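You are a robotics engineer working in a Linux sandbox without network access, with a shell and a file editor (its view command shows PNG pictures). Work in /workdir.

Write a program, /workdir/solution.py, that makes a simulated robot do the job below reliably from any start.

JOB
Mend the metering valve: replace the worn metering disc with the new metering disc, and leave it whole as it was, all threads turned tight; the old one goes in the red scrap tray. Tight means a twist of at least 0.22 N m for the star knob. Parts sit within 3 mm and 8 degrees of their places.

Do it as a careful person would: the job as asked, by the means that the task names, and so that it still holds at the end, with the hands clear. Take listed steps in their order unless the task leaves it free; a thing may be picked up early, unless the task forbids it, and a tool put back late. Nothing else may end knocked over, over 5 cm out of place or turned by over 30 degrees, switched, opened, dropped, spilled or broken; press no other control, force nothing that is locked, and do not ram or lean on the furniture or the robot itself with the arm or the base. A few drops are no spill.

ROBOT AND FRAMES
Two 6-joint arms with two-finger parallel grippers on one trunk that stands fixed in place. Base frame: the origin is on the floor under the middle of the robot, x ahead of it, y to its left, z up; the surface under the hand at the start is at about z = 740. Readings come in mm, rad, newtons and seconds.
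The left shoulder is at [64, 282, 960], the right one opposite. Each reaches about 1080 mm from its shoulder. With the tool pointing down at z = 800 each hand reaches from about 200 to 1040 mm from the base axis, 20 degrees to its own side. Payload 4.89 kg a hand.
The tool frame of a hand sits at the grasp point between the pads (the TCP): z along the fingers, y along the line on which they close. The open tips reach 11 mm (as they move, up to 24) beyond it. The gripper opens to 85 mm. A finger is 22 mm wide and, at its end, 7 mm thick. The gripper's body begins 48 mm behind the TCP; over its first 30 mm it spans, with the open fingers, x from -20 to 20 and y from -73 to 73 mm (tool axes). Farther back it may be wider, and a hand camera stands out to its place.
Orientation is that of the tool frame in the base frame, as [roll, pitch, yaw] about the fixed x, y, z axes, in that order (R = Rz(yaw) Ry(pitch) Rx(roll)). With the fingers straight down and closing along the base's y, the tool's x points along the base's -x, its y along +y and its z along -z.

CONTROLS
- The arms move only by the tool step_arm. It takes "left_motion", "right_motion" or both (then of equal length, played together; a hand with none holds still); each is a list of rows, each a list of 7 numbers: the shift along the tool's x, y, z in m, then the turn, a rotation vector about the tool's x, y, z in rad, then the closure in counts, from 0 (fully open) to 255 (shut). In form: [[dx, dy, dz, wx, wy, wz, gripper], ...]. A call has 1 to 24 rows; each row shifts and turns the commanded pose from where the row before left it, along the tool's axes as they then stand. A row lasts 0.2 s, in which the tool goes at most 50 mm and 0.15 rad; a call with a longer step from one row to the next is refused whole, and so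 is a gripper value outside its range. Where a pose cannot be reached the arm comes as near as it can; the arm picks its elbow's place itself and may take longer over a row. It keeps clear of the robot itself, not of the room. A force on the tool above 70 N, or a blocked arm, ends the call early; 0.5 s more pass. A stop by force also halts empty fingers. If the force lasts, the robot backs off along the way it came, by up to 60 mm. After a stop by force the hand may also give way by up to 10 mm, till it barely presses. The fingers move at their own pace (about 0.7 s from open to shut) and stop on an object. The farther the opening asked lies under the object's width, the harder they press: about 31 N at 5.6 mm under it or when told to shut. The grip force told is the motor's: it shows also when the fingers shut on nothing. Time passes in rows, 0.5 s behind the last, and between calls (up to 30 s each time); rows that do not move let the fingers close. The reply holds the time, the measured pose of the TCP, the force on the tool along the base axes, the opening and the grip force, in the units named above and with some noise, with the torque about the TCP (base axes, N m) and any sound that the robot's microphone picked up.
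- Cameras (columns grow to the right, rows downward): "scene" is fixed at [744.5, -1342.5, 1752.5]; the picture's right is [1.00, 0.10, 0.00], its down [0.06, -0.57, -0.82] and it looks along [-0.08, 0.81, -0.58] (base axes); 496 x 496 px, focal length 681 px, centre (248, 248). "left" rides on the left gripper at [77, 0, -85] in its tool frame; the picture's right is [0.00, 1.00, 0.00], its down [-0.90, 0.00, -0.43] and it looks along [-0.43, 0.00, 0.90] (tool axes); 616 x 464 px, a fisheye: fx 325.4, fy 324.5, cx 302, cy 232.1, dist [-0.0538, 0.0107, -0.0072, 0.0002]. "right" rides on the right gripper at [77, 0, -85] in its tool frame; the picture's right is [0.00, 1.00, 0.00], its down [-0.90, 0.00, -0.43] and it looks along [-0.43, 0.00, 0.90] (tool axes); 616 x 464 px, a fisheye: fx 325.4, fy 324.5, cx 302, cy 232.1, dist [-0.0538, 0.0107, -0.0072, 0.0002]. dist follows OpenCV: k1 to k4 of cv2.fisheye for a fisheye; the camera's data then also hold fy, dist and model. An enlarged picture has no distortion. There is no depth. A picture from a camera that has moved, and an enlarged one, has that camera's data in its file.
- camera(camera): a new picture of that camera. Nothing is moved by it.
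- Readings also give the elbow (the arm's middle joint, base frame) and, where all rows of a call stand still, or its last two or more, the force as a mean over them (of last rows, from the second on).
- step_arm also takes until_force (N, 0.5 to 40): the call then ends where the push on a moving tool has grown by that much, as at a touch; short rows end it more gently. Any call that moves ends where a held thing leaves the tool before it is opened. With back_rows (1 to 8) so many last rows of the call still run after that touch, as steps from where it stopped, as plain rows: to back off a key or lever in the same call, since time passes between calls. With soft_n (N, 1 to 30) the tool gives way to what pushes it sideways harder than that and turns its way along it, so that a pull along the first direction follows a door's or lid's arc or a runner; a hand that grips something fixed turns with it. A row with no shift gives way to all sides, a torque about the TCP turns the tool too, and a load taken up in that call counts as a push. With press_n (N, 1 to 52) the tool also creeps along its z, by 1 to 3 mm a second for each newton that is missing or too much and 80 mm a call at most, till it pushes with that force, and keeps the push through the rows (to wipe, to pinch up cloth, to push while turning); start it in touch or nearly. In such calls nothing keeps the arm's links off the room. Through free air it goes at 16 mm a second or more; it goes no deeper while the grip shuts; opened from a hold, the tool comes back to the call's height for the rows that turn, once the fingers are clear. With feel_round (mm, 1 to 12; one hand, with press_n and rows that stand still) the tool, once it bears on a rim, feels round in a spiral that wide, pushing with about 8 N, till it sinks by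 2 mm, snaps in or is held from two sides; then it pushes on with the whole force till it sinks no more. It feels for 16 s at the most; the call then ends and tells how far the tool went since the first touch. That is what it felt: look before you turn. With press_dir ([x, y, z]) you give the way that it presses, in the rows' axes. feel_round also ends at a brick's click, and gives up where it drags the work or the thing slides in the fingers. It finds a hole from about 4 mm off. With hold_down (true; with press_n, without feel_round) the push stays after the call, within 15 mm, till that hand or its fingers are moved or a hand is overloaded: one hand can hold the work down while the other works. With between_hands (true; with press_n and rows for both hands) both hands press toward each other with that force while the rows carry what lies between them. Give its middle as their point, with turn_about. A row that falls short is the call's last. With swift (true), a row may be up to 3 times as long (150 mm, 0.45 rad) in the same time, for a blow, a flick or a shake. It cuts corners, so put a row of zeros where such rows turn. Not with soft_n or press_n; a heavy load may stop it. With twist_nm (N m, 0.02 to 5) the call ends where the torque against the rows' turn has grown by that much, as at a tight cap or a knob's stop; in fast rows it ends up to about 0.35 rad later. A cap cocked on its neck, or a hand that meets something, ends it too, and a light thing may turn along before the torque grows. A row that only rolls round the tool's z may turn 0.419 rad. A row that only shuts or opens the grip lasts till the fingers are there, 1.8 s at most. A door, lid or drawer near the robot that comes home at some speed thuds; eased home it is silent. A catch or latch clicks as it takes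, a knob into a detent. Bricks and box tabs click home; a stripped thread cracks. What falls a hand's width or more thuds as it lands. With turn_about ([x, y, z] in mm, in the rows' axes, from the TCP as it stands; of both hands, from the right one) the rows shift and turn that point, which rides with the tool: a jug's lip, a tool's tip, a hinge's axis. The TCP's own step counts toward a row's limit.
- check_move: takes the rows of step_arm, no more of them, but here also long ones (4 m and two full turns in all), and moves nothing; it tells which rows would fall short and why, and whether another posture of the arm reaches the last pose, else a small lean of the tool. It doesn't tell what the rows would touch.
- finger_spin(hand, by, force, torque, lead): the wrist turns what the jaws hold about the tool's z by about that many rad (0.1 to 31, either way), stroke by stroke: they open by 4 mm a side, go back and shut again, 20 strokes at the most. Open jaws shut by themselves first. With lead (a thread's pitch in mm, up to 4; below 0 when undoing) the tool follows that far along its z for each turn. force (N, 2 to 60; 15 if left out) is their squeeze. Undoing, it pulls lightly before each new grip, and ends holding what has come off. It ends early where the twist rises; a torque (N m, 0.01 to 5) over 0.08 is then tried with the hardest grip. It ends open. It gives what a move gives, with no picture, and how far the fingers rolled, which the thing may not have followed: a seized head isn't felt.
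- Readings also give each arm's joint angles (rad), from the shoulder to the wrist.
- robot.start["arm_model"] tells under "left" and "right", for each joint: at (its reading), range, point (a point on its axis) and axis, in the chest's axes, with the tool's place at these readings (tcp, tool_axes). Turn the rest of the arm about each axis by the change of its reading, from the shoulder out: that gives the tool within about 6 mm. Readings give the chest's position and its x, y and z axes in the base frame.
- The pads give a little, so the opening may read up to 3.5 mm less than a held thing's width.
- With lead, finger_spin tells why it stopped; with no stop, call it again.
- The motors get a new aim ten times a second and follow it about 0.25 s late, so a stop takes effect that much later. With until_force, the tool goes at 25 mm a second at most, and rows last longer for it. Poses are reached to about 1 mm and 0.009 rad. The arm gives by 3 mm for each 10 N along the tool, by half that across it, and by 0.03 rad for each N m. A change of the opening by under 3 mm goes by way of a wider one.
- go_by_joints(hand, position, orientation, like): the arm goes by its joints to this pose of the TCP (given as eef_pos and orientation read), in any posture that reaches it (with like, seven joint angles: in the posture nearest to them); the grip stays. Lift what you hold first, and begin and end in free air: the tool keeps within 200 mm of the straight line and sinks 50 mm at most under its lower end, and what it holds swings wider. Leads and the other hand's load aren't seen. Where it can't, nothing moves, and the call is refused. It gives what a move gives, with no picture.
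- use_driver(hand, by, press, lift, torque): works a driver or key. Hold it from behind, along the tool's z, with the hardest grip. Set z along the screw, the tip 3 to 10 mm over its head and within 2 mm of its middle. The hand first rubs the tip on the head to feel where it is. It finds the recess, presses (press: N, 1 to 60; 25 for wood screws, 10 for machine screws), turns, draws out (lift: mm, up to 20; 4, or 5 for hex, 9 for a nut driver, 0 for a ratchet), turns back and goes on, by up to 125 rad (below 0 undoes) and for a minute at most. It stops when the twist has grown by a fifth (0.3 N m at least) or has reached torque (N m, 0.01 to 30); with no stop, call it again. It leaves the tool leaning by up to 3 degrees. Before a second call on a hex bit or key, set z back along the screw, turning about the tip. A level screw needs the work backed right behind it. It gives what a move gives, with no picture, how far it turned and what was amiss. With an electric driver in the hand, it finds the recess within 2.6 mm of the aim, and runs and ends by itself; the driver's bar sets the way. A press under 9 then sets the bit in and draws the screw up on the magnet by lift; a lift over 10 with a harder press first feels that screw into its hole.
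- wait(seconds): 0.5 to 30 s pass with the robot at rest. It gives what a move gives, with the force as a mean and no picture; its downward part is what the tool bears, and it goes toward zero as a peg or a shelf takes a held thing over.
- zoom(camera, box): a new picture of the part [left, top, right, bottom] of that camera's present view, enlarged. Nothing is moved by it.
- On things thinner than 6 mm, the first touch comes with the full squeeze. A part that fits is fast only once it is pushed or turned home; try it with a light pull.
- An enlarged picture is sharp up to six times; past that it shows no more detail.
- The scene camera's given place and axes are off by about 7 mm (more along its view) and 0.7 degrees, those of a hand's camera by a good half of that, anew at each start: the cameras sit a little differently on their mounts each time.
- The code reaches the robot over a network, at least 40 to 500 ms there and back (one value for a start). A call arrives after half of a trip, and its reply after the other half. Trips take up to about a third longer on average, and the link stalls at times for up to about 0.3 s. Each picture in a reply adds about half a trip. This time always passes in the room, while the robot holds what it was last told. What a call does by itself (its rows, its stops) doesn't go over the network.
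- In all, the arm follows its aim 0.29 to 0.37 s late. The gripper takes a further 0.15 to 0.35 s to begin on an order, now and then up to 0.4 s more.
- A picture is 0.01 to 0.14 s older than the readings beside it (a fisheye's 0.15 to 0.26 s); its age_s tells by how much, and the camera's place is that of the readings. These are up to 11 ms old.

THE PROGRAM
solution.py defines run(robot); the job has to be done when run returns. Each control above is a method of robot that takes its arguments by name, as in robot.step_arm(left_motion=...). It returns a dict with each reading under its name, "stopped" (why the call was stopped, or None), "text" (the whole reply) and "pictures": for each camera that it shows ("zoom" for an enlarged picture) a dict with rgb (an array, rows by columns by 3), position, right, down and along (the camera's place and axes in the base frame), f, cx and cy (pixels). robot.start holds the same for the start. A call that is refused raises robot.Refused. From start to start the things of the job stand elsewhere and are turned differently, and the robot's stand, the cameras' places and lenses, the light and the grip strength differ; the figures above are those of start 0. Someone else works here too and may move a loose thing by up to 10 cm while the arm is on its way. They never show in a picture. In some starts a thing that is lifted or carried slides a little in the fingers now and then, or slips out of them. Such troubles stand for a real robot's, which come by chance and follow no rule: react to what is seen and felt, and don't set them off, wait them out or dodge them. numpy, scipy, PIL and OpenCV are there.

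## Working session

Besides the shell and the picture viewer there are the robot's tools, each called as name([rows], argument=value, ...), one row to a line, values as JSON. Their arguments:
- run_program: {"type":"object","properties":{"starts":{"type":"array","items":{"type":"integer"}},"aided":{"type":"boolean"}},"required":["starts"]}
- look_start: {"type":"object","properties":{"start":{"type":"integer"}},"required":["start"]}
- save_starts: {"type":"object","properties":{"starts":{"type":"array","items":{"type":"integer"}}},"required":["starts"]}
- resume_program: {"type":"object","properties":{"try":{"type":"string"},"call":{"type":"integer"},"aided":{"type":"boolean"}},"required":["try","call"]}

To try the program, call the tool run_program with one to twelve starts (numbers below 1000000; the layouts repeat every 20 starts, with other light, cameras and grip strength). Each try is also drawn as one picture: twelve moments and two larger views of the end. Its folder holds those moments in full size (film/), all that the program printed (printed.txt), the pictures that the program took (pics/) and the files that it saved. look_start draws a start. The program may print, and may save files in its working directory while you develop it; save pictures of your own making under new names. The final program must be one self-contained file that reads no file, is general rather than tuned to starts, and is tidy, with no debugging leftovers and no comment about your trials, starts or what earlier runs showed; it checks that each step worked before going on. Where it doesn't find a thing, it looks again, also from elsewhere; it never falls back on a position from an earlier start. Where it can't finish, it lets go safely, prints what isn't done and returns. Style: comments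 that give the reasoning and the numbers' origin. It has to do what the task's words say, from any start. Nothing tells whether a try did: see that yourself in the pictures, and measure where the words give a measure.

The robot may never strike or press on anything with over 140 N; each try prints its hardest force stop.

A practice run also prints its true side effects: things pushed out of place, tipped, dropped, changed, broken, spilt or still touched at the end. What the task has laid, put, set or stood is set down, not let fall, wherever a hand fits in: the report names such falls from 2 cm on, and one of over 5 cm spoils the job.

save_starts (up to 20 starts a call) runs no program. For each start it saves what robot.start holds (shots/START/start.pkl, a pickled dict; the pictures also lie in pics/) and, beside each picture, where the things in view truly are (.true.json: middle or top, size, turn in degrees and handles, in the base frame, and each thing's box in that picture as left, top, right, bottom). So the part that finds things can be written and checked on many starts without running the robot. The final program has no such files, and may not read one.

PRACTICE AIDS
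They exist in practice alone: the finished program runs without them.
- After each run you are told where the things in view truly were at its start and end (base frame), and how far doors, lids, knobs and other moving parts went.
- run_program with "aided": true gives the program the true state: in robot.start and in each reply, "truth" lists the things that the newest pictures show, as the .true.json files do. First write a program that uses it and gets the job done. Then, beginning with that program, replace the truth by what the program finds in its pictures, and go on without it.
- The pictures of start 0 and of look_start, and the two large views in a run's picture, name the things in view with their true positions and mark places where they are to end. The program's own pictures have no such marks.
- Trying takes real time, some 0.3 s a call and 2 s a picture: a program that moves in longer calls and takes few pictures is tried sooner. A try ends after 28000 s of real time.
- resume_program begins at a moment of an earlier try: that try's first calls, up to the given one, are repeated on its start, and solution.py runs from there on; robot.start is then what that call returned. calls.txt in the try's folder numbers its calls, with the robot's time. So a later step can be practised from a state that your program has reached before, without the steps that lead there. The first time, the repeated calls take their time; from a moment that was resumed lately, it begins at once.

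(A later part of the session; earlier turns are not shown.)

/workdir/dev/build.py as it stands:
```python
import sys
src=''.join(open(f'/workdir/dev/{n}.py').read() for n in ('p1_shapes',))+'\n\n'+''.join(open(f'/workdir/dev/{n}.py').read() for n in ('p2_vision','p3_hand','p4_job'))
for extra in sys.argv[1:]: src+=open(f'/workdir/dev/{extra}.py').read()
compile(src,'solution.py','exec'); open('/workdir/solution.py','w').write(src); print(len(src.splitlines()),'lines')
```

run_program(starts=[84,85,86], aided=true)

```text
start 84: the program ran to its end; ended at 666 s after 324 calls; force stops 0; side effects: none; picture: runs/029_start84/film.png
truly, at the start (base frame, mm): new metering disc middle [427.0, 166.0, 756.0], turned 132.0 degrees; valve cover middle [488.0, 30.0, 804.0], turned -90.0 degrees; star knob middle [480.0, 30.0, 827.0], turned -90.0 degrees; scrap top [424.0, -164.0, 744.0], turned -96.0 degrees; address label middle [531.0, -460.0, 815.0], turned -90.0 degrees; red scrap tray middle [424.0, -164.0, 751.0], turned -96.0 degrees; label feeder middle [576.0, -460.0, 777.0], turned -90.0 degrees; valve leaflet middle [771.0, -16.0, 873.0], turned -87.0 degrees
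truly, at the end (base frame, mm): new metering disc middle [480.0, 30.0, 792.0], turned 137.0 degrees; valve cover middle [487.0, 30.0, 804.0], turned -90.0 degrees; star knob middle [480.0, 30.0, 827.0], turned -85.0 degrees; worn metering disc middle [422.0, -165.0, 760.0], turned -90.0 degrees; scrap top [424.0, -164.0, 744.0], turned -96.0 degrees; address label middle [531.0, -460.0, 815.0], turned -90.0 degrees; brown mailer left inner wall middle [390.0, -561.0, 741.0], turned to 0.0 degrees (shut 90.0, open 0.0); brown mailer left wall top middle [390.0, -595.0, 741.0], turned to 0.0 degrees (shut 90.0, open 0.0); brown mailer left outer wall middle [390.0, -630.0, 741.0], turned to -0.0 degrees (shut 90.0, open 0.0); brown mailer left back ear middle [477.0, -640.0, 741.0], turned to 0.0 degrees (shut 90.0, open 0.0); label feeder middle [576.0, -460.0, 777.0], turned -90.0 degrees; brown mailer left front ear middle [303.0, -640.0, 741.0], turned to -0.0 degrees (shut 90.0, open 0.0); brown mailer left lid wing middle [565.0, -650.0, 741.0], turned to 0.0 degrees (shut 90.0, open 0.0); brown mailer middle [390.0, -750.0, 741.0], turned -90.0 degrees; brown mailer back wall middle [478.0, -750.0, 741.0], turned to -0.0 degrees (shut 90.0, open 0.0); brown mailer front wall middle [302.0, -750.0, 741.0], turned to 0.0 degrees (shut 90.0, open 0.0)
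truly, parts that move: brown mailer left inner wall turns from 90 (shut) to 0 (open) degrees: 0 at the start, 0 to 0 on the way, 0 at the end; brown mailer left wall top turns from 90 (shut) to 0 (open) degrees: 0 at the start, 0 to 0 on the way, 0 at the end; brown mailer left outer wall turns from 90 (shut) to 0 (open) degrees: -0 at the start, -0 to -0 on the way, -0 at the end; brown mailer left back ear turns from 90 (shut) to 0 (open) degrees: 0 at the start, 0 to 0 on the way, 0 at the end; brown mailer left front ear turns from 90 (shut) to 0 (open) degrees: -0 at the start, -0 to -0 on the way, -0 at the end; brown mailer left lid wing turns from 90 (shut) to 0 (open) degrees: 0 at the start, 0 to 0 on the way, 0 at the end; brown mailer back wall turns from 90 (shut) to 0 (open) degrees: -0 at the start, -0 to -0 on the way, -0 at the end; brown mailer front wall turns from 90 (shut) to 0 (open) degrees: 0 at the start, 0 to 0 on the way, 0 at the end
[216] The valve cover does not go down the stud; trying again.
[322] The new disc is in, the valve is closed and the worn disc is in the scrap tray.
calls 324 sim 666s real 635s

start 85: the program ran to its end; ended at 713 s after 343 calls; force stops 0; side effects: none; picture: runs/029_start85/film.png
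truly, at the start (base frame, mm): new metering disc middle [374.0, 206.0, 756.0], turned -107.0 degrees; valve cover middle [488.0, 30.0, 804.0], turned -90.0 degrees; star knob middle [480.0, 30.0, 827.0], turned -90.0 degrees; scrap top [414.0, -177.0, 744.0], turned -57.0 degrees; red scrap tray middle [414.0, -177.0, 751.0], turned -57.0 degrees; valve leaflet middle [737.0, 37.0, 873.0], turned -75.0 degrees; address label middle [531.0, -460.0, 815.0], turned -90.0 degrees; label feeder middle [576.0, -460.0, 777.0], turned -90.0 degrees
truly, at the end (base frame, mm): new metering disc middle [480.0, 30.0, 792.0], turned -92.0 degrees; valve cover middle [487.0, 30.0, 804.0], turned -90.0 degrees; star knob middle [480.0, 30.0, 827.0], turned -88.0 degrees; worn metering disc middle [413.0, -178.0, 760.0], turned -90.0 degrees; scrap top [414.0, -177.0, 744.0], turned -57.0 degrees; address label middle [531.0, -460.0, 815.0], turned -90.0 degrees; brown mailer left inner wall middle [390.0, -561.0, 741.0], turned to 0.0 degrees (shut 90.0, open 0.0); brown mailer left wall top middle [390.0, -595.0, 741.0], turned to 0.0 degrees (shut 90.0, open 0.0); brown mailer left outer wall middle [390.0, -630.0, 741.0], turned to -0.0 degrees (shut 90.0, open 0.0); brown mailer left back ear middle [477.0, -640.0, 741.0], turned to 0.0 degrees (shut 90.0, open 0.0); label feeder middle [576.0, -460.0, 777.0], turned -90.0 degrees; brown mailer left front ear middle [303.0, -640.0, 741.0], turned to -0.0 degrees (shut 90.0, open 0.0); brown mailer left lid wing middle [565.0, -650.0, 741.0], turned to 0.0 degrees (shut 90.0, open 0.0); brown mailer middle [390.0, -750.0, 741.0], turned -90.0 degrees; brown mailer back wall middle [478.0, -750.0, 741.0], turned to -0.0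 degrees (shut 90.0, open 0.0); brown mailer front wall middle [302.0, -750.0, 741.0], turned to 0.0 degrees (shut 90.0, open 0.0)
truly, parts that move: brown mailer left inner wall turns from 90 (shut) to 0 (open) degrees: 0 at the start, 0 to 0 on the way, 0 at the end; brown mailer left wall top turns from 90 (shut) to 0 (open) degrees: 0 at the start, 0 to 0 on the way, 0 at the end; brown mailer left outer wall turns from 90 (shut) to 0 (open) degrees: -0 at the start, -0 to -0 on the way, -0 at the end; brown mailer left back ear turns from 90 (shut) to 0 (open) degrees: 0 at the start, 0 to 0 on the way, 0 at the end; brown mailer left front ear turns from 90 (shut) to 0 (open) degrees: -0 at the start, -0 to -0 on the way, -0 at the end; brown mailer left lid wing turns from 90 (shut) to 0 (open) degrees: 0 at the start, 0 to 0 on the way, 0 at the end; brown mailer back wall turns from 90 (shut) to 0 (open) degrees: -0 at the start, -0 to -0 on the way, -0 at the end; brown mailer front wall turns from 90 (shut) to 0 (open) degrees: 0 at the start, 0 to 0 on the way, 0 at the end
[180] The valve cover slipped out of the fingers; trying again.
[234] The valve cover does not go down the stud; trying again.
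[341] The new disc is in, the valve is closed and the worn disc is in the scrap tray.
calls 343 sim 713s real 671s

start 86: the program ran to its end; ended at 620 s after 331 calls; force stops 0; side effects: none; picture: runs/029_start86/film.png
truly, at the start (base frame, mm): new metering disc middle [618.0, 138.0, 756.0], turned 52.0 degrees; valve cover middle [488.0, 30.0, 804.0], turned -90.0 degrees; star knob middle [480.0, 30.0, 827.0], turned -90.0 degrees; scrap top [408.0, -117.0, 744.0], turned -108.0 degrees; address label middle [531.0, -460.0, 815.0], turned -90.0 degrees; label feeder middle [576.0, -460.0, 777.0], turned -90.0 degrees; valve leaflet middle [781.0, 53.0, 873.0], turned -91.0 degrees; door lever middle [972.0, 561.0, 1021.0], turned to -0.0 degrees (shut 0.0, open 40.0); red scrap tray middle [408.0, -117.0, 751.0], turned -108.0 degrees
truly, at the end (base frame, mm): new metering disc middle [480.0, 30.0, 792.0], turned 44.0 degrees; valve cover middle [488.0, 30.0, 804.0], turned -89.0 degrees; star knob middle [480.0, 30.0, 827.0], turned -95.0 degrees; worn metering disc middle [408.0, -117.0, 760.0], turned -90.0 degrees; scrap top [408.0, -117.0, 744.0], turned -108.0 degrees; address label middle [531.0, -460.0, 815.0], turned -90.0 degrees; brown mailer left inner wall middle [390.0, -561.0, 741.0], turned to 0.0 degrees (shut 90.0, open 0.0); brown mailer left wall top middle [390.0, -595.0, 741.0], turned to 0.0 degrees (shut 90.0, open 0.0); brown mailer left outer wall middle [390.0, -630.0, 741.0], turned to -0.0 degrees (shut 90.0, open 0.0); brown mailer left back ear middle [477.0, -640.0, 741.0], turned to 0.0 degrees (shut 90.0, open 0.0); label feeder middle [576.0, -460.0, 777.0], turned -90.0 degrees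; brown mailer left front ear middle [303.0, -640.0, 741.0], turned to -0.0 degrees (shut 90.0, open 0.0); brown mailer left lid wing middle [565.0, -650.0, 741.0], turned to 0.0 degrees (shut 90.0, open 0.0); brown mailer middle [390.0, -750.0, 741.0], turned -90.0 degrees; brown mailer back wall middle [478.0, -750.0, 741.0], turned to -0.0 degrees (shut 90.0, open 0.0); brown mailer front wall middle [302.0, -750.0, 741.0], turned to 0.0 degrees (shut 90.0, open 0.0)
truly, parts that move: door lever turns from 0 (shut) to 40 (open) degrees: -0 at the start, -0 to -0 on the way, -0 at the end; brown mailer left inner wall turns from 90 (shut) to 0 (open) degrees: 0 at the start, 0 to 0 on the way, 0 at the end; brown mailer left wall top turns from 90 (shut) to 0 (open) degrees: 0 at the start, 0 to 0 on the way, 0 at the end; brown mailer left outer wall turns from 90 (shut) to 0 (open) degrees: -0 at the start, -0 to -0 on the way, -0 at the end; brown mailer left back ear turns from 90 (shut) to 0 (open) degrees: 0 at the start, 0 to 0 on the way, 0 at the end; brown mailer left front ear turns from 90 (shut) to 0 (open) degrees: -0 at the start, -0 to -0 on the way, -0 at the end; brown mailer left lid wing turns from 90 (shut) to 0 (open) degrees: 0 at the start, 0 to 0 on the way, 0 at the end; brown mailer back wall turns from 90 (shut) to 0 (open) degrees: -0 at the start, -0 to -0 on the way, -0 at the end
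[216] The valve cover does not go down the stud; trying again.
[329] The new disc is in, the valve is closed and the worn disc is in the scrap tray.
calls 331 sim 620s real 597s
```

```bash
cd /workdir && for s in 84 85 86; do echo == $s; grep -E "FORCED|PRINT|slide_down|> bring|feel_round" runs/029_start$s/log.txt | cut -c1-170; done; cat tmp/fr.py
```

```text
== 84
[ 33   52.8] > bring star knob
[ 83  173.3] > bring valve cover
[105  215.0] > bring worn metering disc
[140  274.0] > bring new metering disc
[157  301.6] > slide_down
[159  328.4]     l  2r c255 {'press_n': 8, 'feel_round': 4, 'press_dir': [-0.0069999428334734815, -0.0055924874168068635, 0.9999598616368666]} p[480.2,30.1,817.8] q6 0.48
[159  328.4] < slide_down True part at [-0.0,0.6,35.7]
[159  328.4] FORCED TURN
[167  339.1] > bring valve cover
[184  369.5] FORCED STUCK
[190  384.2] > bring new metering disc
[207  411.8] > slide_down
[209  439.4]     l  2r c255 {'press_n': 8, 'feel_round': 4, 'press_dir': [-0.00699994283347357, -0.005592487416806875, 0.9999598616368663]} p[480.8,30.0,817.3] q6 0.67 w2
[209  439.4] < slide_down True part at [0.1,0.7,35.7]
[216  449.1] PRINT The valve cover does not go down the stud; trying again.
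[233  477.5] > slide_down
[235  484.3] < slide_down True part at [0.9,0.9,51.2]
[242  493.4] > bring star knob
[259  520.2] > slide_down
[260  522.8] < slide_down True part at [-0.1,0.6,84.7]
[310  643.0] > bring worn metering disc
[322  658.3] PRINT The new disc is in, the valve is closed and the worn disc is in the scrap tray.
== 85
[ 33   56.5] > bring star knob
[ 82  184.6] > bring valve cover
[104  228.7] > bring worn metering disc
[139  292.6] > bring new metering disc
[156  323.6] > slide_down
[158  337.6]     l  2r c255 {'press_n': 8, 'feel_round': 4, 'press_dir': [-0.013999542671147861, 0.0015924968390503035, 0.9999007334524842]} p[480.0,30.2,815.4] q6 0.52 w
[158  337.6] < slide_down True part at [-0.3,0.5,36.2]
[158  337.6] FORCED TURN
[166  348.9] > bring valve cover
[180  373.9] PRINT The valve cover slipped out of the fingers; trying again.
[202  413.6] FORCED STUCK
[208  429.8] > bring new metering disc
[225  460.6] > slide_down
[227  468.8] < slide_down True part at [-0.1,0.6,36.2]
[234  479.4] PRINT The valve cover does not go down the stud; trying again.
[251  510.1] > slide_down
[253  517.0] < slide_down True part at [0.1,0.3,51.7]
[260  526.9] > bring star knob
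[277  556.7] > slide_down
[278  559.4] < slide_down True part at [-0.2,0.4,84.4]
[329  687.6] > bring worn metering disc
[341  704.5] PRINT The new disc is in, the valve is closed and the worn disc is in the scrap tray.
== 86
[ 33   52.5] > bring star knob
[ 83  171.4] > bring valve cover
[105  212.2] > bring worn metering disc
[140  269.3] > bring new metering disc
[157  296.2] > slide_down
[159  304.1] < slide_down True part at [0.2,-0.2,35.8]
[159  304.1] FORCED TURN
[167  313.8] > bring valve cover
[184  341.4] FORCED STUCK
[190  355.8] > bring new metering disc
[207  382.9] > slide_down
[209  390.8] < slide_down True part at [0.7,-0.4,36.6]
[216  399.8] PRINT The valve cover does not go down the stud; trying again.
[233  427.0] > slide_down
[235  433.7] < slide_down True part at [0.7,0.0,52.0]
[242  442.7] > bring star knob
[259  469.5] > slide_down
[260  471.9] < slide_down True part at [-0.2,0.3,84.3]
[317  598.0] > bring worn metering disc
[329  612.6] PRINT The new disc is in, the valve is closed and the worn disc is in the scrap tray.
import glob,re,numpy as np,collections
n=collections.Counter(); 
for f in sorted(glob.glob('runs/02[3-7]*/log.txt')):
    L=open(f).read().split('\n'); run=f.split('/')[1]; part=None; ev=[]; last=0; prev=None
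    for l in L:
        m=re.search(r'> bring (.*)',l)
        if m: part=m.group(1)
        if '< measure_hold' in l: ev=[]; hold=l
        t=re.match(r'\[ *\d+ +([\d.]+)\]',l)
        p=re.search(r' p\[([^\]]*)\]',l)
        if p:
            p=np.array(eval(p.group(1))); t=float(t.group(1))
            if 'feel_round' in l: ev.append((prev,p,t-last))
            prev=p; last=t
        m=re.search(r'< slide_down (\w+) part at (.*)',l)
        if m:
            n[part,len(ev)]+=1; at=np.array(eval(m.group(2)))
            if ev and 'knob' not in part: print(run[:3]+run[9:],part[:9],m.group(1),at,[f'{a[2]-prev[2]+at[2]:.0f}>{b[2]-prev[2]+at[2]:.0f} d{np.round(b-a,1)[:2].tolist()} {d:.0f}s' for a,b,d in ev])
print(sorted(n.items()))
```

```bash
cd /workdir && python dev/build.py hooks
```

```text
1646 lines
```

run_program(starts=[81,72,73,79,87,88,89,90], aided=true)

```text
start 81: the program ran to its end; ended at 599 s after 289 calls; force stops 0; side effects: none; picture: runs/030_start81/film.png
truly, at the start (base frame, mm): new metering disc middle [524.0, 140.0, 756.0], turned 166.0 degrees; valve cover middle [606.0, 12.0, 804.0], turned -45.0 degrees; star knob middle [601.0, 7.0, 827.0], turned -45.0 degrees; scrap top [766.0, -94.0, 744.0], turned -70.0 degrees; valve leaflet middle [781.0, 183.0, 873.0], turned -46.0 degrees; address label middle [983.0, -304.0, 815.0], turned -45.0 degrees; red scrap tray middle [766.0, -94.0, 751.0], turned -70.0 degrees
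truly, at the end (base frame, mm): new metering disc middle [601.0, 7.0, 792.0], turned -178.0 degrees; valve cover middle [606.0, 12.0, 804.0], turned -45.0 degrees; star knob middle [601.0, 7.0, 827.0], turned 16.0 degrees; worn metering disc middle [766.0, -95.0, 760.0], turned -45.0 degrees; scrap top [766.0, -94.0, 744.0], turned -70.0 degrees; door middle [369.0, 935.0, 999.0], turned to 0.0 degrees (shut 0.0, open 100.0)
truly, parts that move: door turns from 0 (shut) to 100 (open) degrees: 0 at the start, 0 to 0 on the way, 0 at the end; door lever turns from 0 (shut) to 40 (open) degrees: -0 at the start, -0 to -0 on the way, -0 at the end; brown mailer left inner wall turns from 90 (shut) to 0 (open) degrees: 0 at the start, 0 to 0 on the way, 0 at the end
[148] The new metering disc is no longer where it was; trying again.
[287] The new disc is in, the valve is closed and the worn disc is in the scrap tray.
calls 289 sim 599s real 550s

start 72: the program ran to its end; ended at 597 s after 274 calls; force stops 0; side effects: none; picture: runs/030_start72/film.png
truly, at the start (base frame, mm): new metering disc middle [494.0, 83.0, 756.0], turned -30.0 degrees; valve cover middle [642.0, 118.0, 804.0], turned -45.0 degrees; star knob middle [636.0, 113.0, 827.0], turned -45.0 degrees; scrap top [824.0, 10.0, 744.0], turned -82.0 degrees; valve leaflet middle [701.0, 329.0, 873.0], turned -42.0 degrees; red scrap tray middle [824.0, 10.0, 751.0], turned -82.0 degrees; address label middle [1019.0, -198.0, 815.0], turned -45.0 degrees
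truly, at the end (base frame, mm): new metering disc middle [637.0, 113.0, 792.0], turned -47.0 degrees; valve cover middle [642.0, 118.0, 804.0], turned -45.0 degrees; star knob middle [636.0, 113.0, 827.0], turned 21.0 degrees; worn metering disc middle [825.0, 9.0, 760.0], turned -45.0 degrees; scrap top [824.0, 10.0, 744.0], turned -82.0 degrees
truly, parts that move: door lever turns from 0 (shut) to 40 (open) degrees: -0 at the start, -0 to -0 on the way, -0 at the end; brown mailer left inner wall turns from 90 (shut) to 0 (open) degrees: 0 at the start, 0 to 0 on the way, 0 at the end; brown mailer left wall top turns from 90 (shut) to 0 (open) degrees: 0 at the start, 0 to 0 on the way, 0 at the end
[272] The new disc is in, the valve is closed and the worn disc is in the scrap tray.
calls 274 sim 597s real 527s

start 73: the program ran to its end; ended at 681 s after 273 calls; force stops 0; side effects: none; picture: runs/030_start73/film.png
truly, at the start (base frame, mm): new metering disc middle [450.0, 170.0, 756.0], turned -132.0 degrees; valve cover middle [606.0, 83.0, 804.0], turned -45.0 degrees; star knob middle [601.0, 78.0, 827.0], turned -45.0 degrees; scrap top [750.0, -58.0, 744.0], turned -73.0 degrees; valve leaflet middle [753.0, 260.0, 873.0], turned -52.0 degrees; red scrap tray middle [750.0, -58.0, 751.0], turned -73.0 degrees
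truly, at the end (base frame, mm): new metering disc middle [601.0, 77.0, 792.0], turned -136.0 degrees; valve cover middle [606.0, 83.0, 804.0], turned -45.0 degrees; star knob middle [601.0, 78.0, 827.0], turned -38.0 degrees; worn metering disc middle [751.0, -59.0, 760.0], turned -45.0 degrees; scrap top [750.0, -58.0, 744.0], turned -73.0 degrees
truly, parts that move: door lever turns from 0 (shut) to 40 (open) degrees: -0 at the start, -0 to -0 on the way, -0 at the end; brown mailer left inner wall turns from 90 (shut) to 0 (open) degrees: 0 at the start, 0 to 0 on the way, 0 at the end; brown mailer left wall top turns from 90 (shut) to 0 (open) degrees: 0 at the start, 0 to 0 on the way, 0 at the end
[271] The new disc is in, the valve is closed and the worn disc is in the scrap tray.
calls 273 sim 680s real 575s

start 79: the program ran to its end; ended at 568 s after 273 calls; force stops 0; side effects: none; picture: runs/030_start79/film.png
truly, at the start (base frame, mm): new metering disc middle [426.0, 194.0, 756.0], turned -117.0 degrees; valve cover middle [606.0, 12.0, 804.0], turned -45.0 degrees; star knob middle [601.0, 7.0, 827.0], turned -45.0 degrees; scrap top [743.0, -101.0, 744.0], turned -52.0 degrees; red scrap tray middle [743.0, -101.0, 751.0], turned -52.0 degrees; valve leaflet middle [777.0, 176.0, 873.0], turned -48.0 degrees; address label middle [983.0, -304.0, 815.0], turned -45.0 degrees; label feeder middle [1015.0, -272.0, 777.0], turned -45.0 degrees; door lever middle [573.0, 731.0, 1021.0], turned to -0.0 degrees (shut 0.0, open 40.0)
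truly, at the end (base frame, mm): new metering disc middle [601.0, 7.0, 792.0], turned -137.0 degrees; valve cover middle [606.0, 12.0, 804.0], turned -45.0 degrees; star knob middle [601.0, 7.0, 827.0], turned 21.0 degrees; worn metering disc middle [742.0, -103.0, 760.0], turned -45.0 degrees; scrap top [743.0, -101.0, 744.0], turned -52.0 degrees; door lever middle [573.0, 731.0, 1021.0], turned to -0.0 degrees (shut 0.0, open 40.0); door middle [369.0, 935.0, 999.0], turned to 0.0 degrees (shut 0.0, open 100.0)
truly, parts that move: door lever turns from 0 (shut) to 40 (open) degrees: -0 at the start, -0 to -0 on the way, -0 at the end; door turns from 0 (shut) to 100 (open) degrees: 0 at the start, 0 to 0 on the way, 0 at the end; brown mailer left inner wall turns from 90 (shut) to 0 (open) degrees: 0 at the start, 0 to 0 on the way, 0 at the end
[271] The new disc is in, the valve is closed and the worn disc is in the scrap tray.
calls 273 sim 568s real 512s

start 87: the program ran to its end; ended at 577 s after 287 calls; force stops 0; side effects: none; picture: runs/030_start87/film.png
truly, at the start (base frame, mm): new metering disc middle [530.0, 181.0, 756.0], turned -135.0 degrees; valve cover middle [438.0, -20.0, 804.0], turned -90.0 degrees; star knob middle [430.0, -20.0, 827.0], turned -90.0 degrees; scrap top [452.0, -193.0, 744.0], turned -67.0 degrees; valve leaflet middle [679.0, -111.0, 873.0], turned -82.0 degrees; label feeder middle [526.0, -510.0, 777.0], turned -90.0 degrees; address label middle [481.0, -510.0, 815.0], turned -90.0 degrees; red scrap tray middle [452.0, -193.0, 751.0], turned -67.0 degrees
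truly, at the end (base frame, mm): new metering disc middle [430.0, -20.0, 792.0], turned -134.0 degrees; valve cover middle [437.0, -20.0, 804.0], turned -90.0 degrees; star knob middle [430.0, -20.0, 827.0], turned -27.0 degrees; worn metering disc middle [454.0, -193.0, 760.0], turned -90.0 degrees; scrap top [452.0, -193.0, 744.0], turned -67.0 degrees; address label middle [481.0, -510.0, 815.0], turned -90.0 degrees; label feeder middle [526.0, -510.0, 777.0], turned -90.0 degrees; brown mailer left inner wall middle [340.0, -611.0, 741.0], turned to 0.0 degrees (shut 90.0, open 0.0); brown mailer left wall top middle [340.0, -645.0, 741.0], turned to 0.0 degrees (shut 90.0, open 0.0); brown mailer left back ear middle [427.0, -690.0, 741.0], turned to 0.0 degrees (shut 90.0, open 0.0); brown mailer left outer wall middle [340.0, -680.0, 741.0], turned to -0.0 degrees (shut 90.0, open 0.0); brown mailer left lid wing middle [515.0, -700.0, 741.0], turned to 0.0 degrees (shut 90.0, open 0.0); brown mailer left front ear middle [254.0, -690.0, 741.0], turned to -0.0 degrees (shut 90.0, open 0.0); brown mailer back wall middle [428.0, -800.0, 741.0], turned to -0.0 degrees (shut 90.0, open 0.0); brown mailer middle [340.0, -800.0, 741.0], turned -90.0 degrees; brown mailer lid middle [515.0, -800.0, 741.0], turned to -0.0 degrees (shut 90.0, open 0.0)
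truly, parts that move: brown mailer left inner wall turns from 90 (shut) to 0 (open) degrees: 0 at the start, 0 to 0 on the way, 0 at the end; brown mailer left wall top turns from 90 (shut) to 0 (open) degrees: 0 at the start, 0 to 0 on the way, 0 at the end; brown mailer left back ear turns from 90 (shut) to 0 (open) degrees: 0 at the start, 0 to 0 on the way, 0 at the end; brown mailer left outer wall turns from 90 (shut) to 0 (open) degrees: -0 at the start, -0 to -0 on the way, -0 at the end; brown mailer left lid wing turns from 90 (shut) to 0 (open) degrees: 0 at the start, 0 to 0 on the way, 0 at the end; brown mailer back wall turns from 90 (shut) to 0 (open) degrees: -0 at the start, -0 to -0 on the way, -0 at the end; brown mailer lid turns from 90 (shut) to 0 (open) degrees: -0 at the start, -0 to -0 on the way, -0 at the end; brown mailer left front ear turns from 90 (shut) to 0 (open) degrees: -0 at the start, -0 to -0 on the way, -0 at the end
[147] The new metering disc is no longer where it was; trying again.
[285] The new disc is in, the valve is closed and the worn disc is in the scrap tray.
calls 287 sim 577s real 515s

start 88: the program ran to its end; ended at 563 s after 276 calls; force stops 0; side effects: none; picture: runs/030_start88/film.png
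truly, at the start (base frame, mm): new metering disc middle [434.0, 22.0, 756.0], turned 28.0 degrees; valve cover middle [606.0, 83.0, 804.0], turned -45.0 degrees; star knob middle [601.0, 78.0, 827.0], turned -45.0 degrees; scrap top [643.0, -113.0, 744.0], turned -11.0 degrees; valve leaflet middle [809.0, 262.0, 873.0], turned -42.0 degrees; red scrap tray middle [643.0, -113.0, 751.0], turned -11.0 degrees
truly, at the end (base frame, mm): new metering disc middle [601.0, 77.0, 792.0], turned 46.0 degrees; valve cover middle [607.0, 83.0, 804.0], turned -45.0 degrees; star knob middle [601.0, 78.0, 827.0], turned 19.0 degrees; worn metering disc middle [643.0, -111.0, 760.0], turned -45.0 degrees; scrap top [643.0, -113.0, 744.0], turned -11.0 degrees
truly, parts that move: door lever turns from 0 (shut) to 40 (open) degrees: -0 at the start, -0 to -0 on the way, -0 at the end; brown mailer left inner wall turns from 90 (shut) to 0 (open) degrees: 0 at the start, 0 to 0 on the way, 0 at the end
[274] The new disc is in, the valve is closed and the worn disc is in the scrap tray.
calls 276 sim 563s real 496s

start 89: the program ran to its end; ended at 635 s after 308 calls; force stops 0; side effects: none; picture: runs/030_start89/film.png
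truly, at the start (base frame, mm): new metering disc middle [409.0, 118.0, 756.0], turned 139.0 degrees; valve cover middle [606.0, 83.0, 804.0], turned -45.0 degrees; star knob middle [601.0, 78.0, 827.0], turned -45.0 degrees; scrap top [720.0, -70.0, 744.0], turned -41.0 degrees; valve leaflet middle [757.0, 328.0, 873.0], turned -34.0 degrees; red scrap tray middle [720.0, -70.0, 751.0], turned -41.0 degrees
truly, at the end (base frame, mm): new metering disc middle [601.0, 78.0, 792.0], turned -47.0 degrees; valve cover middle [606.0, 83.0, 804.0], turned -45.0 degrees; star knob middle [601.0, 78.0, 827.0], turned 18.0 degrees; worn metering disc middle [720.0, -70.0, 760.0], turned -45.0 degrees; scrap top [720.0, -70.0, 744.0], turned -41.0 degrees; door lever middle [573.0, 801.0, 1021.0], turned to -0.0 degrees (shut 0.0, open 40.0)
truly, parts that move: door lever turns from 0 (shut) to 40 (open) degrees: -0 at the start, -0 to -0 on the way, -0 at the end; brown mailer left inner wall turns from 90 (shut) to 0 (open) degrees: 0 at the start, 0 to 0 on the way, 0 at the end; brown mailer left wall top turns from 90 (shut) to 0 (open) degrees: 0 at the start, 0 to 0 on the way, 0 at the end
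[153] The new metering disc slipped out of the fingers; trying again.
[306] The new disc is in, the valve is closed and the worn disc is in the scrap tray.
calls 308 sim 635s real 563s

start 90: the program ran to its end; ended at 603 s after 290 calls; force stops 0; side effects: none; picture: runs/030_start90/film.png
truly, at the start (base frame, mm): new metering disc middle [613.0, 182.0, 756.0], turned 111.0 degrees; valve cover middle [488.0, 30.0, 804.0], turned -90.0 degrees; star knob middle [480.0, 30.0, 827.0], turned -90.0 degrees; scrap top [400.0, -172.0, 744.0], turned -94.0 degrees; valve leaflet middle [694.0, -100.0, 873.0], turned -93.0 degrees; door lever middle [972.0, 561.0, 1021.0], turned to -0.0 degrees (shut 0.0, open 40.0); address label middle [531.0, -460.0, 815.0], turned -90.0 degrees; label feeder middle [576.0, -460.0, 777.0], turned -90.0 degrees; red scrap tray middle [400.0, -172.0, 751.0], turned -94.0 degrees
truly, at the end (base frame, mm): valve cover middle [487.0, 30.0, 804.0], turned -90.0 degrees; star knob middle [480.0, 30.0, 827.0], turned -86.0 degrees; worn metering disc middle [402.0, -173.0, 760.0], turned -90.0 degrees; scrap top [400.0, -172.0, 744.0], turned -94.0 degrees; address label middle [531.0, -460.0, 815.0], turned -90.0 degrees; brown mailer left inner wall middle [390.0, -561.0, 741.0], turned to 0.0 degrees (shut 90.0, open 0.0); brown mailer left wall top middle [390.0, -595.0, 741.0], turned to 0.0 degrees (shut 90.0, open 0.0); brown mailer left outer wall middle [390.0, -630.0, 741.0], turned to -0.0 degrees (shut 90.0, open 0.0); brown mailer left back ear middle [477.0, -640.0, 741.0], turned to 0.0 degrees (shut 90.0, open 0.0); label feeder middle [576.0, -460.0, 777.0], turned -90.0 degrees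; brown mailer left front ear middle [303.0, -640.0, 741.0], turned to -0.0 degrees (shut 90.0, open 0.0); brown mailer left lid wing middle [565.0, -650.0, 741.0], turned to 0.0 degrees (shut 90.0, open 0.0); brown mailer middle [390.0, -750.0, 741.0], turned -90.0 degrees; brown mailer back wall middle [478.0, -750.0, 741.0], turned to -0.0 degrees (shut 90.0, open 0.0); brown mailer front wall middle [302.0, -750.0, 741.0], turned to 0.0 degrees (shut 90.0, open 0.0); brown mailer lid middle [564.0, -750.0, 741.0], turned to -0.0 degrees (shut 90.0, open 0.0)
truly, parts that move: door lever turns from 0 (shut) to 40 (open) degrees: -0 at the start, -0 to -0 on the way, -0 at the end; brown mailer left inner wall turns from 90 (shut) to 0 (open) degrees: 0 at the start, 0 to 0 on the way, 0 at the end; brown mailer left wall top turns from 90 (shut) to 0 (open) degrees: 0 at the start, 0 to 0 on the way, 0 at the end; brown mailer left outer wall turns from 90 (shut) to 0 (open) degrees: -0 at the start, -0 to -0 on the way, -0 at the end; brown mailer left back ear turns from 90 (shut) to 0 (open) degrees: 0 at the start, 0 to 0 on the way, 0 at the end; brown mailer left front ear turns from 90 (shut) to 0 (open) degrees: -0 at the start, -0 to -0 on the way, -0 at the end; brown mailer left lid wing turns from 90 (shut) to 0 (open) degrees: 0 at the start, 0 to 0 on the way, 0 at the end; brown mailer back wall turns from 90 (shut) to 0 (open) degrees: -0 at the start, -0 to -0 on the way, -0 at the end
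[199] The star knob is no longer where it was; trying again.
[288] The new disc is in, the valve is closed and the worn disc is in the scrap tray.
calls 290 sim 603s real 535s
```

```bash
cd /workdir && sed -i 's#runs/02\[3-7\]\*#runs/03*#' tmp/fr.py && python tmp/fr.py; grep -E "fit_loose.*new metering" runs/030_start90/log.txt | cut -c1-220; grep -hE "< nudge" runs/030_start*/log.txt | awk '{print $5}' | tr '\n' ' '
```

```text
03079 valve cov True [ 1.4  1.1 55.2] ['67>55 d[-0.6, 0.8] 4s']
03088 valve cov True [-1.1 -0.1 55.8] ['68>56 d[-0.3, 0.2] 3s']
03089 new meter True [ 0.   1.1 36. ] ['75>36 d[-0.1, 1.5] 8s']
[(('new metering disc', 0), 7), (('new metering disc', 1), 1), (('star knob', 0), 6), (('star knob', 1), 2), (('valve cover', 0), 6), (('valve cover', 1), 2)]
[ 32   57.9]  fit_loose fit021 new metering disc 0.92 [616.0,183.7,740.1] tilt 0.6 yaw 20.0 mid [615.9,183.6,756.1] 0.6s  | true c [613.0, 182.0, 756.0] z [740.0, 772.0] tilt 0 yaw 111.0
[145  306.2]  fit_loose fit034 new metering disc 0.98 [614.5,182.9,740.6] tilt 0.4 yaw 21.9 mid [614.4,182.9,756.6] 0.5s  | true c [613.0, 182.0, 756.0] z [740.0, 772.0] tilt 0 yaw 111.0
[165  344.9]  fit_loose fit037 new metering disc 0.98 [480.3,30.2,777.7] tilt 0.1 yaw -0.9 mid [480.3,30.2,793.7] 0.6s  | true c [480.0, 30.0, 792.0] z [776.0, 808.0] tilt 0 yaw 89.0
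0.110 0.410 0.499 0.180 0.230 0.331 0.420 0.490 0.290 0.348 0.419 0.512 0.359 0.388 0.458 0.591 0.222 0.332 0.352 0.511 0.661 0.180 0.040 0.192 0.331 0.297 0.443 0.495 0.351 0.339 0.540 0.528 0.219 0.300 0.320 0.250 0.200 0.090 0.131 0.450 0.502 
```

View /workdir/runs/030_start90/film.png

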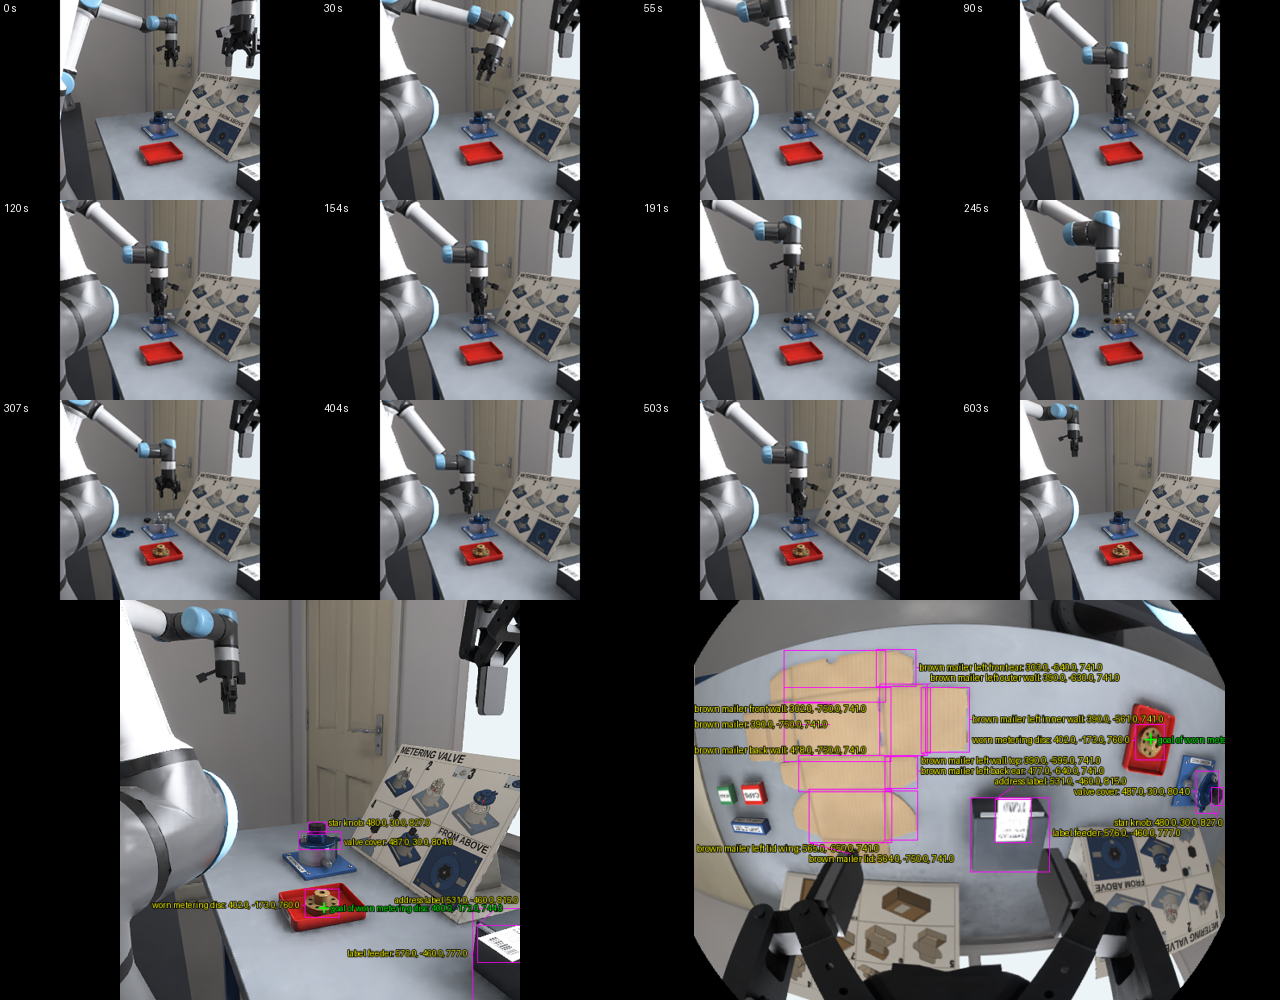

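```bash
cd /workdir && for s in 79 88; do echo == $s; awk '/> bring valve cover/{c++} c==2' runs/030_start$s/log.txt | awk '/> bring star/{exit} {print}' | grep -vE "check:" | tail -22 | cut -c1-230 | sed "s/'press_dir': \[[^]]*\]//"; done
```

```text
== 79
[175  355.9] < grip hold [-1.5,0.4,30.4] axis [-0.0,-0.001,-1.0] grip 44 tool tilt 0
[175  355.9] > put_on_stud
[175  355.9] > lift
[176  357.5]     r  4r c255 {'until_force': 15} p[411.3,55.1,784.5] q6 -0.08 w44.1 f[0.1,-0.8,-0.7] tq[0.01,0.0,0.03] 
[178  361.6]     r 15r c255  p[599.9,6.4,880.2] q6 -0.31 w44.1 f[0.0,0.1,-1.6] tq[0.0,-0.01,0.01] 
[178  361.6] > measure_hold
[179  361.6]  fit_held fit040 valve cover 0.90 [601.0,7.1,849.6] tilt 0.1 yaw 45.4 mid [600.9,7.1,862.1] 1.3s  | true c [605.0, 12.0, 863.0] z [850.0, 875.0] tilt 0 yaw -45.0
[179  361.6] < measure_hold hold [-1.2,-0.0,30.6] axis [0.001,0.001,-1.0] grip 44 tool tilt 0
[180  364.2]     r  4r c255  p[599.8,6.8,876.2] q6 -0.31 w44.1 f[0.0,-0.1,-1.6] tq[-0.01,0.0,0.04] 
[181  365.8]     r  4r c255  p[601.0,6.6,869.7] q6 -0.31 w44.1 f[0.3,0.1,-1.8] tq[0.02,0.0,-0.03] 
[181  365.8] > slide_down
[182  370.4]     r 24r c255 {'until_force': 5} p[602.2,7.3,837.9] q6 -0.31 w44.1 f[1.1,0.8,0.9] tq[0.01,0.01,-0.01] stopped in row 20 (right hand): the force on the tool changed by as much as was asked; the
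[183  374.4]     r  2r c255 {'press_n': 8, 'feel_round': 4, } p[601.6,8.1,825.8] q6 -0.31 w44.1 f[-0.8,-1.0,4.4] tq[-0.03,0.02,0.05] stopped in row 2 (
[183  374.4] < slide_down True part at [1.4,1.1,55.2]
[183  374.4] > let_go
[184  377.2]     r  8r c81  p[602.0,7.5,870.7] q6 -0.31 w58.5 f[0.0,0.0,0.2] tq[-0.01,0.0,-0.01] 
[184  377.2] > get_clear
[184  377.2] > find valve cover
[186  380.4]     r  9r c0  p[573.0,-0.2,946.8] q6 0.14 w85.3 f[-0.3,-0.1,0.2] tq[0.05,0.0,0.02] 
[189  384.1]     r 12r c0  p[592.7,-20.3,945.4] q6 -0.80 w85.3 f[-0.1,-0.2,0.1] tq[0.0,0.02,0.0] 
[190  384.1]   fit_on_stud  valve cover 0.94 [602.3,7.5,791.6] tilt 0.0 yaw 44.7 mid [602.3,7.5,804.1] 1.2s  | true c [606.0, 12.0, 804.0] z [792.0, 817.0] tilt 0 yaw -45.0
[190  384.1]  fit_loose fit041 valve cover 0.94 [602.3,7.5,791.6] tilt 0.0 yaw 44.7 mid [602.3,7.5,804.1] 2.3s  | true c [606.0, 12.0, 804.0] z [792.0, 817.0] tilt 0 yaw -45.0
== 88
[176  354.8] < grip hold [-1.1,1.0,31.5] axis [0.0,-0.001,-1.0] grip 44 tool tilt 0
[176  354.8] > put_on_stud
[176  354.8] > lift
[177  356.4]     r  4r c255 {'until_force': 15} p[480.4,195.4,786.8] q6 0.01 w43.9 f[-0.4,-0.4,-1.3] tq[0.02,0.02,-0.02] 
[179  360.1]     r 14r c255  p[600.8,75.3,881.1] q6 -0.22 w43.9 f[0.5,0.2,-1.9] tq[0.0,-0.02,0.01] 
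[179  360.1] > measure_hold
[180  360.1]  fit_held fit040 valve cover 0.91 [602.6,75.6,848.8] tilt 0.3 yaw 44.6 mid [602.6,75.5,861.3] 0.5s  | true c [606.0, 81.0, 862.0] z [849.0, 874.0] tilt 0 yaw -45.0
[180  360.1] < measure_hold hold [-1.4,0.0,32.3] axis [0.003,-0.003,-1.0] grip 44 tool tilt 0
[181  362.5]     r  4r c255  p[601.6,77.4,878.5] q6 -0.23 w43.9 f[-0.2,0.2,-1.4] tq[-0.02,0.0,0.03] 
[182  364.1]     r  4r c255  p[601.3,76.4,871.1] q6 -0.23 w43.9 f[0.2,-0.1,-1.6] tq[-0.02,-0.02,-0.01] 
[182  364.1] > slide_down
[183  368.4]     r 24r c255 {'until_force': 5} p[600.8,76.1,840.1] q6 -0.23 w43.9 f[-0.7,0.0,0.5] tq[0.09,0.01,0.0] stopped in row 19 (right hand): the force on the tool changed by as much as was asked; the
[184  371.8]     r  2r c255 {'press_n': 8, 'feel_round': 4, } p[600.5,76.3,828.1] q6 -0.23 w43.9 f[0.5,0.7,3.4] tq[0.01,0.04,0.0] stopped in row 2 (rig
[184  371.8] < slide_down True part at [-1.1,-0.1,55.8]
[184  371.8] > let_go
[185  374.4]     r  7r c81  p[599.9,76.0,871.8] q6 -0.23 w58.1 f[-0.3,-0.2,0.2] tq[-0.03,0.02,0.01] 
[185  374.4] > get_clear
[185  374.4] > find valve cover
[187  377.5]     r  9r c0  p[571.9,68.2,948.7] q6 0.24 w85.2 f[-0.3,-0.0,0.3] tq[0.02,0.04,0.0] 
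[190  381.1]     r 12r c0  p[591.7,46.7,946.8] q6 -0.70 w85.2 f[0.4,-0.1,-0.4] tq[-0.02,0.0,-0.03] 
[191  381.1]   fit_on_stud  valve cover 0.96 [602.4,78.2,792.6] tilt 0.0 yaw 44.7 mid [602.4,78.2,805.1] 1.0s  | true c [607.0, 83.0, 804.0] z [792.0, 817.0] tilt 0 yaw -45.0
[191  381.1]  fit_loose fit041 valve cover 0.96 [602.4,78.2,792.6] tilt 0.0 yaw 44.7 mid [602.4,78.2,805.1] 2.0s  | true c [607.0, 83.0, 804.0] z [792.0, 817.0] tilt 0 yaw -45.0
```

```bash
cd /workdir && python dev/build.py && cp solution.py tmp/clean_031.py && grep -nE "truth|open\(|pickle|_LOG|import os" solution.py; awk 'length>100' solution.py | wc -l; python -m pyflakes solution.py 2>&1 | head
```

```text
1558 lines
0
python3.13: No module named pyflakes
```

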